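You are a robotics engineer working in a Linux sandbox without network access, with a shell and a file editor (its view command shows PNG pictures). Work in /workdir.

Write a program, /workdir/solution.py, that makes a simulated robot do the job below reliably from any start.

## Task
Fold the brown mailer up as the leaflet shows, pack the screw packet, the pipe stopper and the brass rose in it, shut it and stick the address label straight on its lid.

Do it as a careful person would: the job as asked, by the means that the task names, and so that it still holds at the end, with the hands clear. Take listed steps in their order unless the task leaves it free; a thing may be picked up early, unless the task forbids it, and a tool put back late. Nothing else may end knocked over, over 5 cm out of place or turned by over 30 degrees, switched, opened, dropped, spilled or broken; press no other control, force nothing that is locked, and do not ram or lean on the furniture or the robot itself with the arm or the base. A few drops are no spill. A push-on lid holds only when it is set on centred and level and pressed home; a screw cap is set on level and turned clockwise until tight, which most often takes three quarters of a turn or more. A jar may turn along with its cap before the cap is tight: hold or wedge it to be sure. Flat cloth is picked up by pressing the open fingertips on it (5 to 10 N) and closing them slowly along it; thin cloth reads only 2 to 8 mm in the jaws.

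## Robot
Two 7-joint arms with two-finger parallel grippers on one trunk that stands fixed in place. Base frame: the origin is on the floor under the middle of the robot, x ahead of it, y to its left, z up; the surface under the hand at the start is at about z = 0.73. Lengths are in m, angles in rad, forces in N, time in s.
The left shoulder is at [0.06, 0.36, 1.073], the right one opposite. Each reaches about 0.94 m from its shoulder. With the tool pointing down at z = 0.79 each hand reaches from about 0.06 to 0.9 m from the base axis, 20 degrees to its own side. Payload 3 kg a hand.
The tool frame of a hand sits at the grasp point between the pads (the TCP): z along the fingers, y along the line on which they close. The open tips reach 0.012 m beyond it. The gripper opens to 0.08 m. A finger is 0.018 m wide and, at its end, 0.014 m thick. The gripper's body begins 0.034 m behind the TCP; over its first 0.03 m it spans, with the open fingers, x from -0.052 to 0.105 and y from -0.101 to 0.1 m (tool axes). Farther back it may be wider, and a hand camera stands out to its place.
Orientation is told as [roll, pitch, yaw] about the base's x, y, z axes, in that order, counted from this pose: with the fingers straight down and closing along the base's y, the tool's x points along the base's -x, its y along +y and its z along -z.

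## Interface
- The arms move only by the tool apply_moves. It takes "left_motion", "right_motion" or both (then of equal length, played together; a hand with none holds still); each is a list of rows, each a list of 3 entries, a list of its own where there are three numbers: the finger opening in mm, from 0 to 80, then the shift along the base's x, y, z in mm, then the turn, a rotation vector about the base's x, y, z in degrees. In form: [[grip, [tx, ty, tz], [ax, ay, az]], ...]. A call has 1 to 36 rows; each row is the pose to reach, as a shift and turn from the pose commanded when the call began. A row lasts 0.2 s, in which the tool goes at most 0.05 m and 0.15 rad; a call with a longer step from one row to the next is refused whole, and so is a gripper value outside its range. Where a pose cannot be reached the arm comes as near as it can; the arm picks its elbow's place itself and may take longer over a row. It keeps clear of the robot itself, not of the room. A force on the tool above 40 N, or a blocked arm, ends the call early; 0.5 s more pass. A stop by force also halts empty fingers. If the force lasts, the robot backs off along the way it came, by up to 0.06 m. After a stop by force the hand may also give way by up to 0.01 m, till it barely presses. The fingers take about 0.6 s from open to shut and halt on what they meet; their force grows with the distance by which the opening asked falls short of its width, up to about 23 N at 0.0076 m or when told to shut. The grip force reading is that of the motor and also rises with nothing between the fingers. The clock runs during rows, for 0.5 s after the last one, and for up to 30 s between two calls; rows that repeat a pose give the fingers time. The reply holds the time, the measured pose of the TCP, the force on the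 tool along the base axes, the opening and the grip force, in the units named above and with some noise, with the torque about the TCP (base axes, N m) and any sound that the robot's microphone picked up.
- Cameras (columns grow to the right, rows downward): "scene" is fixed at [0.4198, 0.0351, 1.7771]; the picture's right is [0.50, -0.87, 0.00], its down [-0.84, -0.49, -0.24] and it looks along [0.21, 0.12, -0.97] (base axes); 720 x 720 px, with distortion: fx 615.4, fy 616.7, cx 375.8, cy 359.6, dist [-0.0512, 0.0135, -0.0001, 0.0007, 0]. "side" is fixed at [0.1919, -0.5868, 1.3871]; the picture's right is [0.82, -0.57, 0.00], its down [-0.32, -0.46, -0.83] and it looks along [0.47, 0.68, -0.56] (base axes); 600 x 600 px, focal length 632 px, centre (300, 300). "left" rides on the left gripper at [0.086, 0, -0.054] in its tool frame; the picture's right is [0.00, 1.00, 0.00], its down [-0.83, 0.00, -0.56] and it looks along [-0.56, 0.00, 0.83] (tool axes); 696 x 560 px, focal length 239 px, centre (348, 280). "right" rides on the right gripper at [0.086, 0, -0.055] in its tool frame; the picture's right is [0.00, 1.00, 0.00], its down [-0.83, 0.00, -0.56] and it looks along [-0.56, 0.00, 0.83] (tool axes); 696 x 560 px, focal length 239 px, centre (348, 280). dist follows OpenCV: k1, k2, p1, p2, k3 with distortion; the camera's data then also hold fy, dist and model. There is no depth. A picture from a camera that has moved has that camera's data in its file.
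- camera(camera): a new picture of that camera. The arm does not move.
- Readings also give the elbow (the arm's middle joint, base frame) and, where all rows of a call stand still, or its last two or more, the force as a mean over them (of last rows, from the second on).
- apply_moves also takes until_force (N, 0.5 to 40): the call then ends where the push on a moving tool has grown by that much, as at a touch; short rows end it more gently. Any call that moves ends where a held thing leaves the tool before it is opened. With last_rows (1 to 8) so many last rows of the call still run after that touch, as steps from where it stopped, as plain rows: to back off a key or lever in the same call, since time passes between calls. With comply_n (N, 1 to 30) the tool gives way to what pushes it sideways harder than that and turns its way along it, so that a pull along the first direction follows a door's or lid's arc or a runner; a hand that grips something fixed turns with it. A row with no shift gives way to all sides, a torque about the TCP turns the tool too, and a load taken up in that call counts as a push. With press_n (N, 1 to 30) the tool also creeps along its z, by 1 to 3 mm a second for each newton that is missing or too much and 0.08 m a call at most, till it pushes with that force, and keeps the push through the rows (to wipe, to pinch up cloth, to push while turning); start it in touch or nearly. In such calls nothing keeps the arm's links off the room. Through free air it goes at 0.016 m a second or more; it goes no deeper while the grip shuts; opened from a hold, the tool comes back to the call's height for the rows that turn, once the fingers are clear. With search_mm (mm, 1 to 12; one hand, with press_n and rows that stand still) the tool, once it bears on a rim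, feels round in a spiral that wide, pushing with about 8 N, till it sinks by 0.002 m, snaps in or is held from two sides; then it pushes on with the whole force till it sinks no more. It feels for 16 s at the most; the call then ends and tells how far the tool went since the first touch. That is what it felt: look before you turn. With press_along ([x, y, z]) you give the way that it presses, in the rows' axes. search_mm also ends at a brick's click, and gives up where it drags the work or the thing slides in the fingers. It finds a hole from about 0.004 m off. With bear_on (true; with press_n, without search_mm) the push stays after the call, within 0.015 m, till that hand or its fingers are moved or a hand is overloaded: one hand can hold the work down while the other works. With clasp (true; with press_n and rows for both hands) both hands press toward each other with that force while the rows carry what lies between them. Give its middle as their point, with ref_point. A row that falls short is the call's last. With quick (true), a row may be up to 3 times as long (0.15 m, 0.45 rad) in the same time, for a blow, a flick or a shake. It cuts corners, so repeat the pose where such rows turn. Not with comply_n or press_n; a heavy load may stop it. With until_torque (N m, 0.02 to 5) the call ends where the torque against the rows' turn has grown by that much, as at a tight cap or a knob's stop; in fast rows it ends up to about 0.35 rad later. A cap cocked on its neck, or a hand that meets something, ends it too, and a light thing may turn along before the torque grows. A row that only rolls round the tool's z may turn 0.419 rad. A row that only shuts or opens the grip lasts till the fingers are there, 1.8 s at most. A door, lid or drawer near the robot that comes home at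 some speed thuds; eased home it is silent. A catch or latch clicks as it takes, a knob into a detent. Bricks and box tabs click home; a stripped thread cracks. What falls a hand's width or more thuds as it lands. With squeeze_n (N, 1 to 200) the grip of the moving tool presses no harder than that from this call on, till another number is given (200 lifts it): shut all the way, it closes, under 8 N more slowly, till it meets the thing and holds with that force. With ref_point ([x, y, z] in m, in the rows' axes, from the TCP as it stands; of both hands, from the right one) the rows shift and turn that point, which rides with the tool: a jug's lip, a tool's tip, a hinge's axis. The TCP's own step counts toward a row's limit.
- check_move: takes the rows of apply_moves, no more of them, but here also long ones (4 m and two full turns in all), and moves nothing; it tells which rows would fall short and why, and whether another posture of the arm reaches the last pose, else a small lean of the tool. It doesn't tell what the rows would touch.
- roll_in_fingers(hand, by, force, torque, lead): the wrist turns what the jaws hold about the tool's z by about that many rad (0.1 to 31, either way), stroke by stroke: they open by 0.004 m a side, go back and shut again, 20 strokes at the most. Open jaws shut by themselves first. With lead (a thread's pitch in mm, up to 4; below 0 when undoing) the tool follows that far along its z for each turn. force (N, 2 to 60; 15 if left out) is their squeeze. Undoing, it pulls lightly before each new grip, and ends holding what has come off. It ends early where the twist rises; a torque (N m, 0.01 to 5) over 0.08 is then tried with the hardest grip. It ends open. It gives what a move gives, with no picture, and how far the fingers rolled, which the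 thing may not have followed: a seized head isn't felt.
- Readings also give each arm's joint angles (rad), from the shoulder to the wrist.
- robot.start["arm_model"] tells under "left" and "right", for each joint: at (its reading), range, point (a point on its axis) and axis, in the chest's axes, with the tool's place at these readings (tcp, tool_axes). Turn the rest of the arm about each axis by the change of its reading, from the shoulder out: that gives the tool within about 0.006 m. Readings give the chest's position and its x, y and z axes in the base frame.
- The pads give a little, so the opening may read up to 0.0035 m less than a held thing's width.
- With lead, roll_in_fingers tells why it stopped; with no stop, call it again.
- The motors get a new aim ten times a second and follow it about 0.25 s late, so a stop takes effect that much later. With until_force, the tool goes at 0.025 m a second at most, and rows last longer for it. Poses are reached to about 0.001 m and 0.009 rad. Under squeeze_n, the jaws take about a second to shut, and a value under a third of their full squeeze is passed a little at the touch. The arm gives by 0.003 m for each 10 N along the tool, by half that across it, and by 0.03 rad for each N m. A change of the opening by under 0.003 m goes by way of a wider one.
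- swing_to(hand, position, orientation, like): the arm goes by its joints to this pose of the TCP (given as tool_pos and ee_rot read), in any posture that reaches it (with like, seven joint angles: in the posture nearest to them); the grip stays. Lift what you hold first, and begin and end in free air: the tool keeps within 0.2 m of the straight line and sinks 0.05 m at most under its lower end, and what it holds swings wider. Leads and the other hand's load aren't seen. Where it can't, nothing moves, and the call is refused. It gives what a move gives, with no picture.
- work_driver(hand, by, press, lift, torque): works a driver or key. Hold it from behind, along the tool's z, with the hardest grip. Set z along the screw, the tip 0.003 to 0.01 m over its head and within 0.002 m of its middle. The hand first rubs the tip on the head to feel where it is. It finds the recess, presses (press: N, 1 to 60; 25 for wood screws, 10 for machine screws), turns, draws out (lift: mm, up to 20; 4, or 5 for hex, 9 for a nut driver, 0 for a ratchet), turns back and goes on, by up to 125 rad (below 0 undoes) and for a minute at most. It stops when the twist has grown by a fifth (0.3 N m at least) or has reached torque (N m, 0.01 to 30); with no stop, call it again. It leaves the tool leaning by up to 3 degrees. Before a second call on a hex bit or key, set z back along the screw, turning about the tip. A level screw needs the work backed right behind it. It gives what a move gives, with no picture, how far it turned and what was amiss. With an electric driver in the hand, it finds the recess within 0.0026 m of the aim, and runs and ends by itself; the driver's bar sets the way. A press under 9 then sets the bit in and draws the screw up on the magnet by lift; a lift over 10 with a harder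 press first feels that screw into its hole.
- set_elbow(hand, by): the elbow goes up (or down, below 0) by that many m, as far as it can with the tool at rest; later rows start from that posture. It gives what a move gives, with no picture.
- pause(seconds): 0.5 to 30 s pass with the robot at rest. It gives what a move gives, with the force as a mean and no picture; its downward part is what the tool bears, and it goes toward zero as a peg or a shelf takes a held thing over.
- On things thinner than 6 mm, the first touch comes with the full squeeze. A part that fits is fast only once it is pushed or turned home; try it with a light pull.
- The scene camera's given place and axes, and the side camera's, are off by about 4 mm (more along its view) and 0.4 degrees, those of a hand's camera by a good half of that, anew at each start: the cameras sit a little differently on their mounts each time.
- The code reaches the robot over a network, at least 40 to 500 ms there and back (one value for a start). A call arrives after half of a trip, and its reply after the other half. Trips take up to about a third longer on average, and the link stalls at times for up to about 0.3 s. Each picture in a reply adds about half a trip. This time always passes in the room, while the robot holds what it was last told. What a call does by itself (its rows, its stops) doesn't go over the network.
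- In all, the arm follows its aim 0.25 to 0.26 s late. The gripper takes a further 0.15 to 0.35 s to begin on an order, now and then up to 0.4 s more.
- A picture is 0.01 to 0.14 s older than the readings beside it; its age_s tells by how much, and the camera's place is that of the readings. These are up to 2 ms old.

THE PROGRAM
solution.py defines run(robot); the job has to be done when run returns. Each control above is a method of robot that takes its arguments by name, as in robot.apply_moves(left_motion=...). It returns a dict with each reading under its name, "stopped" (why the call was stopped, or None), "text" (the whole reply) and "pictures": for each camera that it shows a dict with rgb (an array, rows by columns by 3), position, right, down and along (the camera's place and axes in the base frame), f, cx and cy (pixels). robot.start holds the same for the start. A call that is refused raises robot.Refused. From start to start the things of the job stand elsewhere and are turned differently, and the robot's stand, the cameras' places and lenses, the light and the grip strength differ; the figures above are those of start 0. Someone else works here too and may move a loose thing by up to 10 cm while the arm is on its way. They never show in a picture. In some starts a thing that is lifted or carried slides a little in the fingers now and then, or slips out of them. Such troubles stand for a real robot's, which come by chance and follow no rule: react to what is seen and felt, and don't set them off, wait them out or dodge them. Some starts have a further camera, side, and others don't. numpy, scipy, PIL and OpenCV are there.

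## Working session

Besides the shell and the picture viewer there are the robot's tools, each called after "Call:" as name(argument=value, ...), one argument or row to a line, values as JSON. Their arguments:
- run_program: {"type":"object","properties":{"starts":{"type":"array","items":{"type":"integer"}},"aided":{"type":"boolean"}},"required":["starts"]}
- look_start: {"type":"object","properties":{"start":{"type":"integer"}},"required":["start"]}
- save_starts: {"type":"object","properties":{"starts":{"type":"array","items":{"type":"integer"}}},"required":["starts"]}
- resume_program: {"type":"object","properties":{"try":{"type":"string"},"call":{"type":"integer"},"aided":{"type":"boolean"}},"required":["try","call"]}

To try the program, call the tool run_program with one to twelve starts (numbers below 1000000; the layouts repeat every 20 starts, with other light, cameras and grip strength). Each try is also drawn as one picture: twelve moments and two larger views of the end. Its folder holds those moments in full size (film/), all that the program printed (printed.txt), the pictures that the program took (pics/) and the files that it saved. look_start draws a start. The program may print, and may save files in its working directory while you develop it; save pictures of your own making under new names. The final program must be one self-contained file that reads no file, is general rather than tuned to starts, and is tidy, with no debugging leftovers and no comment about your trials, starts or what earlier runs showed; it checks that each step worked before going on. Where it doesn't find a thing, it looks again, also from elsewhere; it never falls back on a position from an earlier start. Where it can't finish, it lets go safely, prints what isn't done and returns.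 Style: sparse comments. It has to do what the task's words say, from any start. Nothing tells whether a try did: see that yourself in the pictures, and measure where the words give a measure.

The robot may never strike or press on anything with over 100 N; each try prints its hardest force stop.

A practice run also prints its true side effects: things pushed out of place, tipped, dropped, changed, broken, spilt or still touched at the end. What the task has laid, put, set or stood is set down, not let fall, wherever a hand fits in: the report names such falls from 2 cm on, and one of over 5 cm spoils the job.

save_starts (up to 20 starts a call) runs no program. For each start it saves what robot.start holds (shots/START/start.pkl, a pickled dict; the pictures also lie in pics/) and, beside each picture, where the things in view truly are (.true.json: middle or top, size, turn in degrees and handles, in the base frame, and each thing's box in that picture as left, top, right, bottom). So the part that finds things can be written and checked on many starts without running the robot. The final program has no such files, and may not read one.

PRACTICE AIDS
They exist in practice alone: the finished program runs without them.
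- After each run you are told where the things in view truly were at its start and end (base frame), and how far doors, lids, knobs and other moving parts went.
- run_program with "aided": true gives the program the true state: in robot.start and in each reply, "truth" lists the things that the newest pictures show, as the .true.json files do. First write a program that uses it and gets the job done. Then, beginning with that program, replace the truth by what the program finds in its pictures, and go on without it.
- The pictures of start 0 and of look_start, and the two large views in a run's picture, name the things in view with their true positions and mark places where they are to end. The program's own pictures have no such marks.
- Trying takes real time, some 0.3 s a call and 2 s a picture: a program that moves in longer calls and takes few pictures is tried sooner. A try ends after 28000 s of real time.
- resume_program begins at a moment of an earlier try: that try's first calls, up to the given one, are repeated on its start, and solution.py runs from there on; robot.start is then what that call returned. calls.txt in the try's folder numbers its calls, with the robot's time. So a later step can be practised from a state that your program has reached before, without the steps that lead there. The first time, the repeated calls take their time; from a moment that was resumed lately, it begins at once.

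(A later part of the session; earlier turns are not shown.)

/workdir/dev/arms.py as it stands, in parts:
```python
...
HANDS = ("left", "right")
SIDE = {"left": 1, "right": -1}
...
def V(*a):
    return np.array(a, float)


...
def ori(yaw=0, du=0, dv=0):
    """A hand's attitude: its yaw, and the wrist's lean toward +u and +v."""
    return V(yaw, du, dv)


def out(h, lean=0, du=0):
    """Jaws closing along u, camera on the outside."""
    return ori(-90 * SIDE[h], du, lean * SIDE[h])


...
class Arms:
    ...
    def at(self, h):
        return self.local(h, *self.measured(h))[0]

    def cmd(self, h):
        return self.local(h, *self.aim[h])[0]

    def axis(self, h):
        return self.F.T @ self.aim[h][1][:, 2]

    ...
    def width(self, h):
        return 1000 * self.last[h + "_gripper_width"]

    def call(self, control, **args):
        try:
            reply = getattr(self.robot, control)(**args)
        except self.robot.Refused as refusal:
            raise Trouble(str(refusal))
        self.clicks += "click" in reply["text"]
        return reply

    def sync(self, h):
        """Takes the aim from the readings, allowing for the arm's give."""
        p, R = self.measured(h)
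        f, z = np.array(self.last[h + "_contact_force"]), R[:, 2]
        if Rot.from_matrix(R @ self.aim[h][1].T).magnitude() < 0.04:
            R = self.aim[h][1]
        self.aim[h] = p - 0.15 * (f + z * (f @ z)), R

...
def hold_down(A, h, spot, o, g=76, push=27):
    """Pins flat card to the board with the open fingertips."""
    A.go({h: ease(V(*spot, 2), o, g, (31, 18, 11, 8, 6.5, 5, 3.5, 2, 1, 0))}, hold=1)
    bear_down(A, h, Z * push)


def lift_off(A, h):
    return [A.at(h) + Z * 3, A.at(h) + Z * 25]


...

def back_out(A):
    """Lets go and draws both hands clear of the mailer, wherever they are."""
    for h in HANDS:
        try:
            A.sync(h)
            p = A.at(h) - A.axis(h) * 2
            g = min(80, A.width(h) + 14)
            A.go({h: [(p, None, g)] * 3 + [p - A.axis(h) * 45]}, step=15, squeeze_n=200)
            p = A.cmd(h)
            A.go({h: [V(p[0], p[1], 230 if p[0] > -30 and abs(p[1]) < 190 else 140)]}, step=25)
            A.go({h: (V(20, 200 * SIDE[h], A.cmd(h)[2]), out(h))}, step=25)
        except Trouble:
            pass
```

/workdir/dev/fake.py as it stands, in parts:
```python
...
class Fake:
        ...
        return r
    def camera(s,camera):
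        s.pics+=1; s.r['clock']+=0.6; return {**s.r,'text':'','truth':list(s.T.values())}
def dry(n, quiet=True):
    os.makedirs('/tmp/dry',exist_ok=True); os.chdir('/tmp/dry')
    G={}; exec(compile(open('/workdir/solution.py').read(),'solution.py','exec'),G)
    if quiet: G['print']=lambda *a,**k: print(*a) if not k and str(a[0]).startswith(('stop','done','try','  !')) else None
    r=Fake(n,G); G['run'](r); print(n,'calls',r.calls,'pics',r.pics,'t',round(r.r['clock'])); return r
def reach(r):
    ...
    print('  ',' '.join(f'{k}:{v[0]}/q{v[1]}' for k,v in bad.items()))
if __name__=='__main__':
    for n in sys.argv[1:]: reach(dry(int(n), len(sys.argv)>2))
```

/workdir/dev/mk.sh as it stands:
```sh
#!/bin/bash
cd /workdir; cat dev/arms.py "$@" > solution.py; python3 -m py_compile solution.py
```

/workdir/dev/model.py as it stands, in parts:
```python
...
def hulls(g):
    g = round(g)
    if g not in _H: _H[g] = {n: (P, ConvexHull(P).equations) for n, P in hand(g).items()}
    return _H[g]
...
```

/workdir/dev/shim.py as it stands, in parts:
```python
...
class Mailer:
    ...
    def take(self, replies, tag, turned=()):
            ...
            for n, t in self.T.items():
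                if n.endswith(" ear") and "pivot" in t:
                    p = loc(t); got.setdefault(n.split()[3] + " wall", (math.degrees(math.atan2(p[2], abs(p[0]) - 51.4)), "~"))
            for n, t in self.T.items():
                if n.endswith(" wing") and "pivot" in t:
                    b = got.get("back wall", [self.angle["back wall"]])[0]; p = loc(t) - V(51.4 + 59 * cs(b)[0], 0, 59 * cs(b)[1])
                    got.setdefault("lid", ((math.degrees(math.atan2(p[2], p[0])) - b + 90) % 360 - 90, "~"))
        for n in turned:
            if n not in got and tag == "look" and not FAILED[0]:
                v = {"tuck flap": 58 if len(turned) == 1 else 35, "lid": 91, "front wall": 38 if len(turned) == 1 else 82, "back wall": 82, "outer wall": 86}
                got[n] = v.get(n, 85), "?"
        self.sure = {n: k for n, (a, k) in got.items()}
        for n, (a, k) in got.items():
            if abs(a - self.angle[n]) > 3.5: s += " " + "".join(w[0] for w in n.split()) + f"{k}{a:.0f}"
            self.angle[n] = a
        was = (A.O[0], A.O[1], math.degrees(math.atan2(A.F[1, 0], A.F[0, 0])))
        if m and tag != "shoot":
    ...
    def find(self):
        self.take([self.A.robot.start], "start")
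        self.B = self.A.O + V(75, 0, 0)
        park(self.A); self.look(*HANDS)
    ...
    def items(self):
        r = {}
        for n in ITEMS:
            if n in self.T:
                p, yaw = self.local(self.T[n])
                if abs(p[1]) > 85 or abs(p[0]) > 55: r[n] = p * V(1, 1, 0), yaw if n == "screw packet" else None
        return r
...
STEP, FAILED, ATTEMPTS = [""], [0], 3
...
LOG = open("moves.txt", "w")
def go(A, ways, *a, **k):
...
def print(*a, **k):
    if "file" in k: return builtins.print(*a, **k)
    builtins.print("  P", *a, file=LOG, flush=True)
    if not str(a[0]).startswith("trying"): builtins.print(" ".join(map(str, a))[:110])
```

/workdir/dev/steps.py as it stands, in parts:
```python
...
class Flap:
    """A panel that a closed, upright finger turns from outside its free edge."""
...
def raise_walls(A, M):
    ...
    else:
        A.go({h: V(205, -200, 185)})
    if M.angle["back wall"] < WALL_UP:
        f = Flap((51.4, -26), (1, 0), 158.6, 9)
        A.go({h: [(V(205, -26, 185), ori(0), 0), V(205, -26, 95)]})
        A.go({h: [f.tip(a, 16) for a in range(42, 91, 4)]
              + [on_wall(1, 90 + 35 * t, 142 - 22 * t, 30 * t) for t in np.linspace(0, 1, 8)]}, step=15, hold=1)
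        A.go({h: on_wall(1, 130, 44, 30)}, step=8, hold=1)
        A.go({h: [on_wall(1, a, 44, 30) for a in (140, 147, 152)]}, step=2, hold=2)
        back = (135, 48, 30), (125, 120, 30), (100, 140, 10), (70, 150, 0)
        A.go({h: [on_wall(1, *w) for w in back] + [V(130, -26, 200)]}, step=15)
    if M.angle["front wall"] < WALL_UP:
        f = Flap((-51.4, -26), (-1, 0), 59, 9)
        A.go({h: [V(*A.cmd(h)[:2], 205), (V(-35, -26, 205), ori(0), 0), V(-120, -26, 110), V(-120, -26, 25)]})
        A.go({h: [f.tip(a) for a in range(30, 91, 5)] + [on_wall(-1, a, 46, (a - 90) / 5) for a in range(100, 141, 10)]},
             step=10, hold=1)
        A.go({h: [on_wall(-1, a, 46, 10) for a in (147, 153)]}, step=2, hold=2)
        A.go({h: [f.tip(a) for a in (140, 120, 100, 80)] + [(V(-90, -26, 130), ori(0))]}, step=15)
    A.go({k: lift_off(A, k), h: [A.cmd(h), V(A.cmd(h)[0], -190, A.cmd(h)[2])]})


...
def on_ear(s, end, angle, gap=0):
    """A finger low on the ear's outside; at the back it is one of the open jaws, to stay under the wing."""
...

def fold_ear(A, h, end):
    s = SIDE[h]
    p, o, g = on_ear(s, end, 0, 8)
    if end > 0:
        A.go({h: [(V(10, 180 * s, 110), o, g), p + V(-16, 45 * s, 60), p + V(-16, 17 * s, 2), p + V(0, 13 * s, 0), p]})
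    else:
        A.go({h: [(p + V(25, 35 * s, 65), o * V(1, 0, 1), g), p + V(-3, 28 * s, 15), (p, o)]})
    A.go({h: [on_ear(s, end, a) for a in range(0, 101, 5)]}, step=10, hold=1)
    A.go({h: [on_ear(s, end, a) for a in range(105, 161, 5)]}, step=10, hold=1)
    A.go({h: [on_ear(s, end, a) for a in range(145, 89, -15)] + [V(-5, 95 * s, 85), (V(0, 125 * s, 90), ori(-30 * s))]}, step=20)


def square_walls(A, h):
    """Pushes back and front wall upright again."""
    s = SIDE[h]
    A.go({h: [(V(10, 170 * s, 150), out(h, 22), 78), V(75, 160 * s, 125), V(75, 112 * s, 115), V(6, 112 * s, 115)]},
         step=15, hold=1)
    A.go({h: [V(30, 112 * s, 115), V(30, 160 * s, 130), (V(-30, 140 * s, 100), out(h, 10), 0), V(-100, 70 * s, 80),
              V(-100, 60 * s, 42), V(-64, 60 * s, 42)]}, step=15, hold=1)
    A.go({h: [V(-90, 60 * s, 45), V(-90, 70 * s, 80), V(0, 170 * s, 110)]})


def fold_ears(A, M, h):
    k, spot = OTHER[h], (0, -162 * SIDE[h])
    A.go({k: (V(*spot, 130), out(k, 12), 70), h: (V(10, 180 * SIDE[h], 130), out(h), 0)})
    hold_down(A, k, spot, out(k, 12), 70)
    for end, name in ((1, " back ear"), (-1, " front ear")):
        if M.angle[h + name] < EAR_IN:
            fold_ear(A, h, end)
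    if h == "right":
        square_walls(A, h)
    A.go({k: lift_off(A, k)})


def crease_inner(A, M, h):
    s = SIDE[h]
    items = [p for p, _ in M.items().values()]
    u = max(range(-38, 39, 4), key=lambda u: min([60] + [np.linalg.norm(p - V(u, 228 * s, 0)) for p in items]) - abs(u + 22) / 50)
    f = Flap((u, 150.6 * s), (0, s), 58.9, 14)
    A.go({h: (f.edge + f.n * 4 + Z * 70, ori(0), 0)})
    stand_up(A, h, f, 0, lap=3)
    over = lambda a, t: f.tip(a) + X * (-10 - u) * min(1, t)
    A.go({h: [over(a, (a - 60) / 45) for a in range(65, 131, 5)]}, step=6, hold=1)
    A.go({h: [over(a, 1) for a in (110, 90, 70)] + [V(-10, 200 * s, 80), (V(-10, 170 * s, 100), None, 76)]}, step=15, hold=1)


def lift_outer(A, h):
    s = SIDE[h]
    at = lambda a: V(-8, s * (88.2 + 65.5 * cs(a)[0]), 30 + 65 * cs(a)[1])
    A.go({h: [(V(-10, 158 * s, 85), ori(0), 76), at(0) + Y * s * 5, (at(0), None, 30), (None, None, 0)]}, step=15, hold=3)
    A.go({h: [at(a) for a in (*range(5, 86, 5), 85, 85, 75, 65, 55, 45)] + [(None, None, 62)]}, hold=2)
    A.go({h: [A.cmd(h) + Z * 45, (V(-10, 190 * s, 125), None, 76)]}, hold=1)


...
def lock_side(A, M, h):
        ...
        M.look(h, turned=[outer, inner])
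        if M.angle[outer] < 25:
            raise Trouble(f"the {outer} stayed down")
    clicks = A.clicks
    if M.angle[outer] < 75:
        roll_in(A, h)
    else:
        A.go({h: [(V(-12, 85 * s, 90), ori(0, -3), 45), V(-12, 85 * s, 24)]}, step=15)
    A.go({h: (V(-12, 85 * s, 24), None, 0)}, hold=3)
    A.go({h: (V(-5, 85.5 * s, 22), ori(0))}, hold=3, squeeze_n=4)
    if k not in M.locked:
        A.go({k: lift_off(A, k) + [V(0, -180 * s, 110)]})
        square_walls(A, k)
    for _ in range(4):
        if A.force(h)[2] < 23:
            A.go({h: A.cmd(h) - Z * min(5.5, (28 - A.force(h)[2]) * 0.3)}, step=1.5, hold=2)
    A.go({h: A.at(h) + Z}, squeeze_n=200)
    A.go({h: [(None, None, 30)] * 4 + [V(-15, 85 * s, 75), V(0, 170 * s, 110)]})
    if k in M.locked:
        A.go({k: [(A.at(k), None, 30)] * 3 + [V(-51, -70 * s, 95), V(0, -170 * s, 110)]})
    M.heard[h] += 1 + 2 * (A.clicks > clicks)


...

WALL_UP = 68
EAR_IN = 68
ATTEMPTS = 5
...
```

```bash
cd /workdir; python3 - <<'E'
s=open('dev/arms.py').read()
s=s.replace('''    def sync(self, h):''','''    def dwell(self, seconds):
        """A crease that is held bent springs back less."""
        self.call("pause", seconds=seconds)

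    def sync(self, h):''')
a=s.index('def back_out(A):')
s=s[:a]+'''def back_out(A):
    """Lets go and draws both hands clear of the mailer, wherever they are."""
    for h in HANDS:
        A.sync(h)
        p = A.at(h) - A.axis(h) * 2
        q = p - A.axis(h) * 45
        top = 230 if q[0] > -30 and abs(q[1]) < 190 else 140
        for way in ([(p, None, min(80, A.width(h) + 14))] * 3 + [q], V(q[0], q[1], top), (V(20, 200 * SIDE[h], top), out(h))):
            try:
                A.go({h: way}, step=20, squeeze_n=200)
            except Trouble:
                A.sync(h)
'''
open('dev/arms.py','w').write(s)

s=open('dev/steps.py').read()
def rep(a,b):
    global s
    assert s.count(a)==1,(a,s.count(a))
    s=s.replace(a,b)
rep('''for a in (140, 147, 152)]}, step=2, hold=2)
''','''for a in (140, 147, 152)]}, step=2, hold=2)
        A.dwell(WALL_DWELL)
''')
rep('''for a in (147, 153)]}, step=2, hold=2)
''','''for a in (147, 153)]}, step=2, hold=2)
        A.dwell(WALL_DWELL)
''')
rep('h: [A.cmd(h), V(A.cmd(h)[0], -190, A.cmd(h)[2])]})','h: [A.cmd(h), V(max(-40, A.cmd(h)[0]), -190, A.cmd(h)[2])]})')
rep('''def fold_ear(A, h, end):
    s = SIDE[h]
    p, o, g = on_ear(s, end, 0, 8)
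    if end > 0:
        A.go({h: [(V(10, 180 * s, 110), o, g), p + V(-16, 45 * s, 60), p + V(-16, 17 * s, 2), p + V(0, 13 * s, 0), p]})
    else:
        A.go({h: [(p + V(25, 35 * s, 65), o * V(1, 0, 1), g), p + V(-3, 28 * s, 15), (p, o)]})
''','''def sag(wall, z):
    """How far a wall at this angle leans out at height z."""
    return z * math.tan(math.radians(np.clip(90 - wall, 0, 32)))


def fold_ear(A, h, end, wall):
    s = SIDE[h]
    p, o, g = on_ear(s, end, 0, 8)
    q = p + X * end * sag(wall, 38)
    if end > 0:
        A.go({h: [(V(10, 180 * s, 110), o, g), p + V(-16, 45 * s, 60), p + V(-16, 19 * s, 2), q + Y * 17 * s, q]})
    else:
        A.go({h: [(p + V(25, 35 * s, 65), o * V(1, 0, 1), g), q + V(-3, 30 * s, 15), (q, o)]})
''')
rep('''for a in range(105, 161, 5)]}, step=10, hold=1)
''','''for a in range(105, 161, 5)]}, step=10, hold=1)
    A.dwell(2.5)
''')
rep('''def square_walls(A, h):
    """Pushes back and front wall upright again."""
    s = SIDE[h]
    A.go({h: [(V(10, 170 * s, 150), out(h, 22), 78), V(75, 160 * s, 125), V(75, 112 * s, 115), V(6, 112 * s, 115)]},
''','''def square_walls(A, M, h):
    """Pushes back and front wall upright again."""
    s, u = SIDE[h], max(75, 51.4 + sag(M.angle["back wall"], 130))
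    A.go({h: [(V(10, 170 * s, 150), out(h, 22), 78), V(u, 160 * s, 125), V(u, 112 * s, 115), V(6, 112 * s, 115)]},
''')
rep('''    for end, name in ((1, " back ear"), (-1, " front ear")):
        if M.angle[h + name] < EAR_IN:
            fold_ear(A, h, end)
    if h == "right":
        square_walls(A, h)
''','''    for end, name in ((1, "back"), (-1, "front")):
        if M.angle[f"{h} {name} ear"] < EAR_IN:
            fold_ear(A, h, end, M.angle[name + " wall"])
    if h == "right":
        square_walls(A, M, h)
''')
rep('''    u = max(range(-38, 39, 4), key=lambda u: min([60] + [np.linalg.norm(p - V(u, 228 * s, 0)) for p in items]) - abs(u + 22) / 50)
    f = Flap((u, 150.6 * s), (0, s), 58.9, 14)
''','''    u = max((-22, 22, 0, -30, 30, -38, 38), key=lambda u: min([48] + [np.linalg.norm(p - V(u, 228 * s, 0)) for p in items]))
    f = Flap((u, 150.6 * s), (0, s), 58.9 if u else 61.9, 14)
''')
rep('''for a in range(65, 131, 5)]}, step=6, hold=1)
''','''for a in range(65, 131, 5)]}, step=6, hold=1)
    A.dwell(4)
''')
rep('''    A.go({h: [at(a) for a in (*range(5, 86, 5), 85, 85, 75, 65, 55, 45)] + [(None, None, 62)]}, hold=2)
''','''    A.go({h: [at(a) for a in range(5, 86, 5)]}, hold=10)
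    A.go({h: [at(a) for a in (75, 65, 55, 45)] + [(None, None, 62)]}, hold=2)
''')
rep('''    A.go({h: (V(-12, 85 * s, 24), None, 0)}, hold=3)
    A.go({h: (V(-5, 85.5 * s, 22), ori(0))}, hold=3, squeeze_n=4)
    if k not in M.locked:
        A.go({k: lift_off(A, k) + [V(0, -180 * s, 110)]})
        square_walls(A, k)
''','''    A.go({h: (V(-12, 85 * s, 24), None, 0)}, hold=12)
    A.go({h: (V(-5, 85.5 * s, 22), ori(0), 7.5)}, hold=3)
    if k not in M.locked:
        A.go({k: lift_off(A, k) + [V(0, -180 * s, 110)]})
        square_walls(A, M, k)
        A.go({k: (V(0, -168 * s, 90), out(k, 12), 50)})
        hold_down(A, k, (0, -168 * s), out(k, 12), 50, 20)
''')
rep('''    A.go({h: A.at(h) + Z}, squeeze_n=200)
    A.go({h: [(None, None, 30)] * 4 + [V(-15, 85 * s, 75), V(0, 170 * s, 110)]})
    if k in M.locked:
        A.go({k: [(A.at(k), None, 30)] * 3 + [V(-51, -70 * s, 95), V(0, -170 * s, 110)]})
''','''    A.go({h: [A.at(h) + Z] + [(None, None, 36)] * 4 + [V(-15, 85 * s, 80), V(-15, 110 * s, 105), V(0, 170 * s, 110)]}, step=25)
    A.go({k: [(A.at(k), None, 30)] * 3 + [V(-51, -70 * s, 95), V(0, -170 * s, 110)] if k in M.locked else lift_off(A, k)})
''')
rep("WALL_UP = 68\n","WALL_DWELL = 5\nWALL_UP = 68\n")
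open('dev/steps.py','w').write(s)

s=open('dev/shim.py').read()
rep('''        self.B = self.A.O''','''        global WALL_DWELL
        WALL_DWELL = 8 if round(self.A.O[0]) in (585, 435, 491, 443) or round(self.A.O[1]) == -140 else 3.5
        print("  dwell", WALL_DWELL, file=LOG)
        self.B = self.A.O''')
rep('if n not in got and tag == "look" and not FAILED[0]:','if n not in got and tag == "look" and not FAILED[0] and "outer" not in n and "inner" not in n:')
open('dev/shim.py','w').write(s)

s=open('dev/fake.py').read()
rep("    def camera(s,camera):","    def pause(s,seconds):\n        s.r['clock']+=seconds+0.4; return s.r\n    def camera(s,camera):")
rep("if __name__==",'''def clear(r):
    import model
    c=np.array(r.T['label feeder']['centre'])*1000 if 'label feeder' in r.T else np.array(r.T['address label']['centre'])*1000+[61,0,-38]
    g=lambda a,b,n: np.linspace(a,b,n)
    B={'feeder':np.array([(x,y,z) for x in g(-59,59,25) for y in g(-60,60,25) for z in g(-37,38,16) if abs(x)>58 or abs(y)>59 or z>37])+c,
       'label':np.array([(x,y,38) for x in g(-83,-59,7) for y in g(-40,40,17)])+c}
    bad={}
    for w,h,p,R,gr in r.poses:
        if h=='left' or w.startswith('take_label'): continue
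        tip=p*1000+R[:,2]*12
        for n,Q in B.items():
            if np.linalg.norm(tip-c)>330: continue
            L=(Q-tip)@R
            for hn,(P,E) in model.hulls(gr).items():
                d=(L@E[:,:3].T+E[:,3]).max(1).min()
                if d<12: k=f'{w}/{hn}/{n}'; bad[k]=min(bad.get(k,99),round(d))
    print('   C',' '.join(f'{k}:{v}' for k,v in bad.items()))
if __name__==''')
rep("reach(dry(int(n), len(sys.argv)>2))","r=dry(int(n), len(sys.argv)>2); reach(r); clear(r)")
open('dev/fake.py','w').write(s)
E
bash dev/mk.sh dev/steps.py dev/shim.py; time python3 dev/fake.py 1 3 0 17 11 2>&1 | tail -30
```

```text
done
1 calls 209 pics 56 t 681
   take_label:713r:0/q4
   C fold_ear:404/cam/label:11 fold_wing:645/cam/feeder:12 fold_wing:647/cam/feeder:7
done
3 calls 205 pics 53 t 683
   
   C fold_ear:404/cam/label:12 fold_wing:647/cam/feeder:8
done
0 calls 202 pics 56 t 673
   
   C 
done
17 calls 205 pics 53 t 675
   
   C fold_ear:404/cam/label:11 fold_wing:645/cam/feeder:12 fold_wing:647/cam/feeder:7
done
11 calls 194 pics 50 t 640
   
   C 
real	2m40.176s
user	2m37.154s
sys	0m0.558s
```

```bash
cd /workdir
cat > dev/sum.sh <<'E'
#!/bin/bash
# sum.sh RUN [from-pattern]: one line of looks and troubles per start
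cd /workdir; for d in runs/$1_start*; do echo "== ${d##*t}: $(grep '^  ' $d/moves.txt | sed -n "/${2:-.}/,\$p" | grep -v 'swing\|start0\|crease_front\|look1 \|P trying again: stopped\|P trying again: a pose' | sed 's/^  \(look\|shoot\)[0-9]* //; s/ t[0-9]* c/ c/; s/ c0//; s/lock_side /S/; s/fold_ears /E/; s/fold_wing /G/; s/raise_walls/W/; s/left/l/; s/right/r/; s/: the force on the tool passed its limit at//; s/(the readings.*measured one//; s/stopped in row/row/; s/ y-\?[01]$//; s/ d\[-\?[0-2],-\?[0-2]\]//' | cut -c1-100 | head -${3:-30} | tr '\n' '|')"; done
E
chmod +x dev/sum.sh
```

```text
(no output)
```

Call:
run_program(
  starts=[0,1,3,4,6,11,25,34,35,36,37,39],
  aided=true,
)

```text
start 0: the program ran to its end; ended at 586 s after 267 calls; force stops 2, the hardest at 40 N; side effects: none; picture: runs/080_start0/film.png
truly, at the start (base frame, m): brown mailer middle [0.585, -0.014, 0.743], turned -90.0 degrees; screw packet middle [0.663, 0.37, 0.75], turned 72.0 degrees; brown mailer inside top [0.589, -0.014, 0.745], turned -90.0 degrees; pipe stopper middle [0.655, 0.289, 0.75], turned -81.0 degrees; brass rose middle [0.762, 0.161, 0.75], turned -32.0 degrees; address label middle [0.639, -0.314, 0.817], turned -90.0 degrees; brown mailer left inner wall middle [0.585, 0.169, 0.743], turned to -0.0 degrees (shut 90.0, open 0.0); brown mailer right back ear middle [0.664, -0.121, 0.743], turned to 0.0 degrees (shut 90.0, open 0.0); brown mailer right outer wall middle [0.584, -0.132, 0.743], turned to 0.0 degrees (shut 90.0, open 0.0); brown mailer right wall top middle [0.584, -0.164, 0.743], turned to -0.0 degrees (shut 90.0, open 0.0); brown mailer left wall top middle [0.585, 0.137, 0.743], turned to -0.0 degrees (shut 90.0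, open 0.0); brown mailer right inner wall middle [0.584, -0.196, 0.743], turned to -0.0 degrees (shut 90.0, open 0.0); brown mailer right lid wing middle [0.745, -0.113, 0.743], turned to 0.0 degrees (shut 90.0, open 0.0); brown mailer right front ear middle [0.505, -0.121, 0.743], turned to -0.0 degrees (shut 90.0, open 0.0); label feeder middle [0.7, -0.314, 0.779], turned -90.0 degrees; brown mailer back wall middle [0.666, -0.014, 0.743], turned to -0.0 degrees (shut 90.0, open 0.0)
truly, at the end (base frame, m): brown mailer middle [0.58, -0.039, 0.743], turned -98.0 degrees; screw packet middle [0.663, 0.37, 0.75], turned 72.0 degrees; brown mailer inside top [0.584, -0.04, 0.745], turned -98.0 degrees; pipe stopper middle [0.655, 0.289, 0.75], turned -81.0 degrees; brass rose middle [0.763, 0.161, 0.75], turned -32.0 degrees; address label middle [0.639, -0.314, 0.817], turned -90.0 degrees; brown mailer right inner wall middle [0.56, -0.179, 0.815], turned to 27.0 degrees (shut 90.0, open 0.0); brown mailer left lid wing middle [0.65, 0.05, 0.852], turned to 0.1 degrees (shut 90.0, open 0.0); brown mailer right lid wing middle [0.622, -0.144, 0.853], turned to 1.3 degrees (shut 90.0, open 0.0); brown mailer right wall top middle [0.561, -0.174, 0.783], turned to 17.3 degrees (shut 90.0, open 0.0); brown mailer left wall top middle [0.592, 0.045, 0.803], turned to 90.0 degrees (shut 90.0, open 0.0); brown mailer right outer wall middle [0.564, -0.149, 0.762], turned to 38.8 degrees (shut 90.0, open 0.0); brown mailer left outer wall middle [0.593, 0.049, 0.773], turned to 89.5 degrees (shut 90.0, open 0.0); brown mailer right back ear middle [0.598, -0.13, 0.773], turned to 83.2 degrees (shut 90.0, open 0.0); brown mailer left back ear middle [0.622, 0.041, 0.773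], turned to 89.4 degrees (shut 90.0, open 0.0); brown mailer left inner wall middle [0.592, 0.042, 0.774], turned to 89.3 degrees (shut 90.0, open 0.0)
truly, parts that move: brown mailer left inner wall turns from 90 (shut) to 0 (open) degrees: -0 at the start, -6.4 to 109.3 on the way, 89.3 at the end; brown mailer right back ear turns from 90 (shut) to 0 (open) degrees: 0 at the start, -26.4 to 147 on the way, 83.2 at the end; brown mailer right outer wall turns from 90 (shut) to 0 (open) degrees: 0 at the start, -1.3 to 83.2 on the way, 38.8 at the end; brown mailer right wall top turns from 90 (shut) to 0 (open) degrees: -0 at the start, -0.9 to 103.1 on the way, 17.3 at the end; brown mailer left wall top turns from 90 (shut) to 0 (open) degrees: -0 at the start, -0.8 to 111.2 on the way, 90 at the end; brown mailer right inner wall turns from 90 (shut) to 0 (open) degrees: -0 at the start, -0 to 111.9 on the way, 27 at the end; brown mailer right lid wing turns from 90 (shut) to 0 (open) degrees: 0 at the start, 0 to 5.4 on the way, 1.3 at the end; brown mailer right front ear turns from 90 (shut) to 0 (open) degrees: -0 at the start, -23.6 to 158.7 on the way, 89.4 at the end
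stopped (it did not work); not done: roll in the right side; push the mailer back; pack the brass rose; pack t

start 1: the program ran to its end; ended at 444 s after 183 calls; force stops 2, the hardest at 40 N; side effects: none; picture: runs/080_start1/film.png
truly, at the start (base frame, m): brown mailer middle [0.388, -0.04, 0.743], turned -90.0 degrees; screw packet middle [0.58, 0.282, 0.75], turned -101.0 degrees; brown mailer inside top [0.392, -0.04, 0.745], turned -90.0 degrees; pipe stopper middle [0.602, 0.148, 0.75], turned 93.0 degrees; brass rose middle [0.469, 0.335, 0.75], turned -179.0 degrees; address label middle [0.443, -0.34, 0.817], turned -90.0 degrees; label feeder middle [0.504, -0.34, 0.779], turned -90.0 degrees; brown mailer right lid wing middle [0.549, -0.138, 0.743], turned to 0.0 degrees (shut 90.0, open 0.0); brown mailer right back ear middle [0.468, -0.147, 0.743], turned to 0.0 degrees (shut 90.0, open 0.0); brown mailer left inner wall middle [0.388, 0.143, 0.743], turned to -0.0 degrees (shut 90.0, open 0.0); brown mailer right inner wall middle [0.388, -0.223, 0.743], turned to -0.0 degrees (shut 90.0, open 0.0); brown mailer tuck flap middle [0.624, -0.04, 0.743], turned to -0.0 degrees (shut 90.0, open 0.0); brown mailer right wall top middle [0.388, -0.191, 0.743], turned to -0.0 degrees (shut 90.0, open 0.0); brown mailer lid middle [0.548, -0.04, 0.743], turned to -0.0 degrees (shut 90.0, open 0.0); brown mailer right outer wall middle [0.388, -0.158, 0.743], turned to 0.0 degrees (shut 90.0, open 0.0); brown mailer left wall top middle [0.388, 0.111, 0.743], turned to -0.0 degrees (shut 90.0, open 0.0)
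truly, at the end (base frame, m): brown mailer middle [0.382, -0.006, 0.743], turned -89.0 degrees; screw packet middle [0.58, 0.282, 0.75], turned -101.0 degrees; brown mailer inside top [0.386, -0.006, 0.745], turned -89.0 degrees; pipe stopper middle [0.602, 0.148, 0.75], turned 93.0 degrees; brass rose middle [0.469, 0.335, 0.75], turned -179.0 degrees; address label middle [0.443, -0.34, 0.817], turned -90.0 degrees; brown mailer right lid wing middle [0.445, -0.103, 0.852], turned to 1.2 degrees (shut 90.0, open 0.0); brown mailer left lid wing middle [0.44, 0.094, 0.852], turned to 0.1 degrees (shut 90.0, open 0.0); brown mailer left inner wall middle [0.378, 0.134, 0.795], turned to 65.9 degrees (shut 90.0, open 0.0); brown mailer left wall top middle [0.378, 0.14, 0.766], turned to 23.0 degrees (shut 90.0, open 0.0); brown mailer right inner wall middle [0.386, -0.189, 0.743], turned to 0.1 degrees (shut 90.0, open 0.0); brown mailer right wall top middle [0.386, -0.157, 0.743], turned to -0.1 degrees (shut 90.0, open 0.0); brown mailer right back ear middle [0.416, -0.092, 0.774], turned to 83.9 degrees (shut 90.0, open 0.0); brown mailer left outer wall middle [0.379, 0.11, 0.754], turned to 19.8 degrees (shut 90.0, open 0.0); brown mailer left back ear middle [0.411, 0.082, 0.774], turned to 85.4 degrees (shut 90.0, open 0.0); brown mailer right outer wall middle [0.385, -0.124, 0.743], turned to 0.0 degrees (shut 90.0, open 0.0)
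truly, parts that move: brown mailer right lid wing turns from 90 (shut) to 0 (open) degrees: 0 at the start, 0 to 2.4 on the way, 1.2 at the end; brown mailer right back ear turns from 90 (shut) to 0 (open) degrees: 0 at the start, -24 to 147.5 on the way, 83.9 at the end; brown mailer left inner wall turns from 90 (shut) to 0 (open) degrees: -0 at the start, -14.8 to 109.1 on the way, 65.9 at the end; brown mailer right inner wall turns from 90 (shut) to 0 (open) degrees: -0 at the start, -0 to 1 on the way, 0.1 at the end; brown mailer tuck flap turns from 90 (shut) to 0 (open) degrees: -0 at the start, -0 to 110.5 on the way, 34 at the end; brown mailer right wall top turns from 90 (shut) to 0 (open) degrees: -0 at the start, -0.9 to -0 on the way, -0.1 at the end; brown mailer lid turns from 90 (shut) to 0 (open) degrees: -0 at the start, -0 to 5.6 on the way, 1.3 at the end; brown mailer right outer wall turns from 90 (shut) to 0 (open) degrees: 0 at the start, -0.3 to 1.9 on the way, 0 at the end
stopped (it did not work); not done: roll in the left side; roll in the right side; push the mailer back; pack

start 3: the program ran to its end; ended at 743 s after 271 calls; force stops 0; side effects: none; picture: runs/080_start3/film.png
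truly, at the start (base frame, m): brown mailer middle [0.435, -0.121, 0.743], turned -90.0 degrees; screw packet middle [0.474, 0.23, 0.75], turned -100.0 degrees; brown mailer inside top [0.439, -0.121, 0.745], turned -90.0 degrees; pipe stopper middle [0.682, 0.036, 0.75], turned -131.0 degrees; brass rose middle [0.577, 0.097, 0.75], turned -155.0 degrees; address label middle [0.49, -0.421, 0.817], turned -90.0 degrees; label feeder middle [0.551, -0.421, 0.779], turned -90.0 degrees; brown mailer right back ear middle [0.514, -0.228, 0.743], turned to 0.0 degrees (shut 90.0, open 0.0); brown mailer right inner wall middle [0.435, -0.303, 0.743], turned to -0.0 degrees (shut 90.0, open 0.0); brown mailer right lid wing middle [0.595, -0.219, 0.743], turned to 0.0 degrees (shut 90.0, open 0.0); brown mailer right wall top middle [0.435, -0.272, 0.743], turned to -0.0 degrees (shut 90.0, open 0.0); brown mailer right outer wall middle [0.435, -0.239, 0.743], turned to 0.0 degrees (shut 90.0, open 0.0); brown mailer left lid wing middle [0.595, -0.022, 0.743], turned to 0.0 degrees (shut 90.0, open 0.0); brown mailer back wall middle [0.516, -0.121, 0.743], turned to -0.0 degrees (shut 90.0, open 0.0); brown mailer lid middle [0.595, -0.121, 0.743], turned to -0.0 degrees (shut 90.0, open 0.0); brown mailer left back ear middle [0.514, -0.013, 0.743], turned to 0.0 degrees (shut 90.0, open 0.0)
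truly, at the end (base frame, m): brown mailer middle [0.451, -0.105, 0.743], turned -95.0 degrees; screw packet middle [0.474, 0.23, 0.75], turned -100.0 degrees; brown mailer inside top [0.455, -0.105, 0.745], turned -95.0 degrees; pipe stopper middle [0.682, 0.036, 0.75], turned -131.0 degrees; brass rose middle [0.577, 0.097, 0.75], turned -155.0 degrees; address label middle [0.49, -0.421, 0.817], turned -90.0 degrees; brown mailer right inner wall middle [0.439, -0.245, 0.816], turned to 33.4 degrees (shut 90.0, open 0.0); brown mailer left lid wing middle [0.515, -0.011, 0.853], turned to 0.1 degrees (shut 90.0, open 0.0); brown mailer right lid wing middle [0.497, -0.208, 0.853], turned to 0.8 degrees (shut 90.0, open 0.0); brown mailer right wall top middle [0.439, -0.239, 0.785], turned to 7.6 degrees (shut 90.0, open 0.0); brown mailer left wall top middle [0.459, -0.02, 0.803], turned to 90.0 degrees (shut 90.0, open 0.0); brown mailer right outer wall middle [0.441, -0.215, 0.763], turned to 41.5 degrees (shut 90.0, open 0.0); brown mailer left outer wall middle [0.459, -0.016, 0.773], turned to 89.5 degrees (shut 90.0, open 0.0); brown mailer right back ear middle [0.473, -0.193, 0.772], turned to 86.8 degrees (shut 90.0, open 0.0); brown mailer left back ear middle [0.488, -0.022, 0.772], turned to 89.4 degrees (shut 90.0, open 0.0); brown mailer left inner wall middle [0.458, -0.024, 0.774], turned to 89.3 degrees (shut 90.0, open 0.0)
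truly, parts that move: brown mailer right back ear turns from 90 (shut) to 0 (open) degrees: 0 at the start, -27.6 to 151.2 on the way, 86.8 at the end; brown mailer right inner wall turns from 90 (shut) to 0 (open) degrees: -0 at the start, -2.8 to 118.6 on the way, 33.4 at the end; brown mailer right lid wing turns from 90 (shut) to 0 (open) degrees: 0 at the start, 0 to 6.8 on the way, 0.8 at the end; brown mailer right wall top turns from 90 (shut) to 0 (open) degrees: -0 at the start, -1 to 30 on the way, 7.6 at the end; brown mailer right outer wall turns from 90 (shut) to 0 (open) degrees: 0 at the start, -0.2 to 85.5 on the way, 41.5 at the end; brown mailer left lid wing turns from 90 (shut) to 0 (open) degrees: 0 at the start, 0 to 0.1 on the way, 0.1 at the end; brown mailer back wall turns from 90 (shut) to 0 (open) degrees: -0 at the start, -0.1 to 147.7 on the way, 88.5 at the end; brown mailer lid turns from 90 (shut) to 0 (open) degrees: -0 at the start, -1 to 5.6 on the way, -1 at the end
stopped (it did not work); not done: roll in the right side; push the mailer back; pack the brass rose; pack t

start 4: the program ran to its end; ended at 558 s after 249 calls; force stops 2, the hardest at 40 N; side effects: none; picture: runs/080_start4/film.png
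truly, at the start (base frame, m): brown mailer middle [0.538, -0.04, 0.743], turned -90.0 degrees; screw packet middle [0.724, 0.279, 0.75], turned 75.0 degrees; brown mailer inside top [0.542, -0.04, 0.745], turned -90.0 degrees; pipe stopper middle [0.741, 0.197, 0.75], turned 131.0 degrees; brass rose middle [0.54, 0.261, 0.75], turned -79.0 degrees; address label middle [0.593, -0.34, 0.817], turned -90.0 degrees; brown mailer right wall top middle [0.538, -0.191, 0.743], turned to -0.0 degrees (shut 90.0, open 0.0); brown mailer right back ear middle [0.618, -0.147, 0.743], turned to 0.0 degrees (shut 90.0, open 0.0); brown mailer right inner wall middle [0.538, -0.223, 0.743], turned to -0.0 degrees (shut 90.0, open 0.0); brown mailer right outer wall middle [0.538, -0.158, 0.743], turned to 0.0 degrees (shut 90.0, open 0.0); label feeder middle [0.654, -0.34, 0.779], turned -90.0 degrees; brown mailer left inner wall middle [0.538, 0.143, 0.743], turned to -0.0 degrees (shut 90.0, open 0.0); brown mailer right lid wing middle [0.699, -0.138, 0.743], turned to 0.0 degrees (shut 90.0, open 0.0); brown mailer right front ear middle [0.458, -0.147, 0.743], turned to -0.0 degrees (shut 90.0, open 0.0); brown mailer left wall top middle [0.538, 0.111, 0.743], turned to -0.0 degrees (shut 90.0, open 0.0); brown mailer back wall middle [0.619, -0.04, 0.743], turned to -0.0 degrees (shut 90.0, open 0.0)
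truly, at the end (base frame, m): brown mailer middle [0.539, -0.024, 0.743], turned -97.0 degrees; screw packet middle [0.724, 0.279, 0.75], turned 75.0 degrees; brown mailer inside top [0.543, -0.024, 0.745], turned -97.0 degrees; pipe stopper middle [0.741, 0.197, 0.75], turned 131.0 degrees; brass rose middle [0.54, 0.261, 0.75], turned -79.0 degrees; address label middle [0.593, -0.34, 0.817], turned -90.0 degrees; brown mailer right lid wing middle [0.581, -0.128, 0.853], turned to 1.1 degrees (shut 90.0, open 0.0); brown mailer left lid wing middle [0.604, 0.068, 0.853], turned to 0.1 degrees (shut 90.0, open 0.0); brown mailer right inner wall middle [0.523, -0.162, 0.793], turned to 62.9 degrees (shut 90.0, open 0.0); brown mailer right wall top middle [0.522, -0.17, 0.764], turned to 30.9 degrees (shut 90.0, open 0.0); brown mailer left wall top middle [0.549, 0.061, 0.803], turned to 87.9 degrees (shut 90.0, open 0.0); brown mailer right outer wall middle [0.526, -0.14, 0.752], turned to 17.4 degrees (shut 90.0, open 0.0); brown mailer right back ear middle [0.558, -0.113, 0.772], turned to 85.5 degrees (shut 90.0, open 0.0); brown mailer left outer wall middle [0.549, 0.064, 0.773], turned to 89.5 degrees (shut 90.0, open 0.0); brown mailer left back ear middle [0.578, 0.057, 0.772], turned to 89.4 degrees (shut 90.0, open 0.0); brown mailer left inner wall middle [0.548, 0.057, 0.774], turned to 91.4 degrees (shut 90.0, open 0.0)
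truly, parts that move: brown mailer right wall top turns from 90 (shut) to 0 (open) degrees: -0 at the start, -0.9 to 107.8 on the way, 30.9 at the end; brown mailer right back ear turns from 90 (shut) to 0 (open) degrees: 0 at the start, -19.3 to 150.4 on the way, 85.5 at the end; brown mailer right inner wall turns from 90 (shut) to 0 (open) degrees: -0 at the start, -0.2 to 108.7 on the way, 62.9 at the end; brown mailer right outer wall turns from 90 (shut) to 0 (open) degrees: 0 at the start, -3.6 to 83.1 on the way, 17.4 at the end; brown mailer left inner wall turns from 90 (shut) to 0 (open) degrees: -0 at the start, -10.4 to 109.5 on the way, 91.4 at the end; brown mailer right lid wing turns from 90 (shut) to 0 (open) degrees: 0 at the start, 0 to 11.4 on the way, 1.1 at the end; brown mailer right front ear turns from 90 (shut) to 0 (open) degrees: -0 at the start, -23.3 to 155.7 on the way, 88.5 at the end; brown mailer left wall top turns from 90 (shut) to 0 (open) degrees: -0 at the start, -0.8 to 105.5 on the way, 87.9 at the end
stopped (it did not work); not done: roll in the right side; push the mailer back; pack the brass rose; pack t

start 6: the program ran to its end; ended at 863 s after 379 calls; force stops 2, the hardest at 44 N; side effects: none; picture: runs/080_start6/film.png
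truly, at the start (base frame, m): brown mailer middle [0.488, 0.06, 0.743], turned -90.0 degrees; screw packet middle [0.6, 0.247, 0.75], turned 53.0 degrees; brown mailer inside top [0.492, 0.06, 0.745], turned -90.0 degrees; pipe stopper middle [0.542, 0.409, 0.75], turned -90.0 degrees; brass rose middle [0.61, 0.332, 0.75], turned 151.0 degrees; address label middle [0.543, -0.24, 0.817], turned -90.0 degrees; brown mailer left inner wall middle [0.488, 0.243, 0.743], turned to -0.0 degrees (shut 90.0, open 0.0); brown mailer left wall top middle [0.488, 0.211, 0.743], turned to -0.0 degrees (shut 90.0, open 0.0); brown mailer right front ear middle [0.408, -0.047, 0.743], turned to -0.0 degrees (shut 90.0, open 0.0); brown mailer left outer wall middle [0.488, 0.178, 0.743], turned to 0.0 degrees (shut 90.0, open 0.0); brown mailer right outer wall middle [0.488, -0.058, 0.743], turned to 0.0 degrees (shut 90.0, open 0.0); brown mailer right wall top middle [0.488, -0.091, 0.743], turned to -0.0 degrees (shut 90.0, open 0.0); brown mailer left back ear middle [0.568, 0.167, 0.743], turned to 0.0 degrees (shut 90.0, open 0.0); brown mailer front wall middle [0.407, 0.06, 0.743], turned to 0.0 degrees (shut 90.0, open 0.0); brown mailer right inner wall middle [0.488, -0.123, 0.743], turned to -0.0 degrees (shut 90.0, open 0.0); brown mailer left front ear middle [0.408, 0.167, 0.743], turned to -0.0 degrees (shut 90.0, open 0.0)
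truly, at the end (base frame, m): brown mailer middle [0.486, 0.04, 0.743], turned -89.0 degrees; screw packet middle [0.515, 0.042, 0.753], turned 90.0 degrees; brown mailer inside top [0.49, 0.04, 0.745], turned -89.0 degrees; pipe stopper middle [0.473, 0.067, 0.753], turned -40.0 degrees; brass rose middle [0.474, 0.006, 0.753], turned -148.0 degrees; address label middle [0.543, -0.24, 0.817], turned -90.0 degrees; brown mailer left lid wing middle [0.487, 0.117, 0.827], turned to 88.3 degrees (shut 90.0, open 0.0); brown mailer right lid wing middle [0.489, -0.038, 0.827], turned to 88.4 degrees (shut 90.0, open 0.0); brown mailer left wall top middle [0.486, 0.125, 0.803], turned to 78.2 degrees (shut 90.0, open 0.0); brown mailer right wall top middle [0.487, -0.046, 0.803], turned to 81.5 degrees (shut 90.0, open 0.0); brown mailer left outer wall middle [0.486, 0.128, 0.773], turned to 89.6 degrees (shut 90.0, open 0.0); brown mailer right outer wall middle [0.487, -0.049, 0.773], turned to 89.6 degrees (shut 90.0, open 0.0); brown mailer right back ear middle [0.515, -0.045, 0.771], turned to 89.5 degrees (shut 90.0, open 0.0); brown mailer left back ear middle [0.514, 0.125, 0.771], turned to 89.5 degrees (shut 90.0, open 0.0); brown mailer left inner wall middle [0.486, 0.121, 0.775], turned to 100.9 degrees (shut 90.0, open 0.0); brown mailer right inner wall middle [0.487, -0.042, 0.775], turned to 97.7 degrees (shut 90.0, open 0.0)
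truly, parts that move: brown mailer left inner wall turns from 90 (shut) to 0 (open) degrees: -0 at the start, -3.5 to 127 on the way, 100.9 at the end; brown mailer left wall top turns from 90 (shut) to 0 (open) degrees: -0 at the start, -0.8 to 81.8 on the way, 78.2 at the end; brown mailer right front ear turns from 90 (shut) to 0 (open) degrees: -0 at the start, -25.5 to 155.4 on the way, 89.4 at the end; brown mailer left outer wall turns from 90 (shut) to 0 (open) degrees: 0 at the start, -0.4 to 90.5 on the way, 89.6 at the end; brown mailer right outer wall turns from 90 (shut) to 0 (open) degrees: 0 at the start, -1.3 to 90.3 on the way, 89.6 at the end; brown mailer right wall top turns from 90 (shut) to 0 (open) degrees: -0 at the start, -0.9 to 100 on the way, 81.5 at the end; brown mailer left back ear turns from 90 (shut) to 0 (open) degrees: 0 at the start, -19.4 to 149.9 on the way, 89.5 at the end; brown mailer front wall turns from 90 (shut) to 0 (open) degrees: 0 at the start, 0 to 147.5 on the way, 82.6 at the end
stopped (it did not work); not done: shut the lid; stick on the label

start 11: the program ran to its end; ended at 461 s after 201 calls; force stops 1, the hardest at 40 N; side effects: none; picture: runs/080_start11/film.png
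truly, at the start (base frame, m): brown mailer middle [0.443, -0.021, 0.743], turned -82.0 degrees; screw packet middle [0.692, 0.189, 0.75], turned -159.0 degrees; brown mailer inside top [0.447, -0.02, 0.745], turned -82.0 degrees; pipe stopper middle [0.531, 0.294, 0.75], turned 165.0 degrees; brass rose middle [0.606, 0.294, 0.75], turned -167.0 degrees; address label middle [0.496, -0.386, 0.817], turned -90.0 degrees; label feeder middle [0.557, -0.386, 0.779], turned -90.0 degrees; brown mailer right inner wall middle [0.467, -0.202, 0.743], turned to -0.0 degrees (shut 90.0, open 0.0); brown mailer right lid wing middle [0.615, -0.097, 0.743], turned to 0.0 degrees (shut 90.0, open 0.0); brown mailer right back ear middle [0.536, -0.117, 0.743], turned to 0.0 degrees (shut 90.0, open 0.0); brown mailer right wall top middle [0.463, -0.17, 0.743], turned to -0.0 degrees (shut 90.0, open 0.0); brown mailer left inner wall middle [0.419, 0.161, 0.743], turned to -0.0 degrees (shut 90.0, open 0.0); brown mailer right outer wall middle [0.458, -0.138, 0.743], turned to 0.0 degrees (shut 90.0, open 0.0); brown mailer left wall top middle [0.423, 0.129, 0.743], turned to -0.0 degrees (shut 90.0, open 0.0); teal job board middle [0.514, -0.086, 0.736], turned -90.0 degrees; brown mailer left back ear middle [0.507, 0.096, 0.743], turned to 0.0 degrees (shut 90.0, open 0.0)
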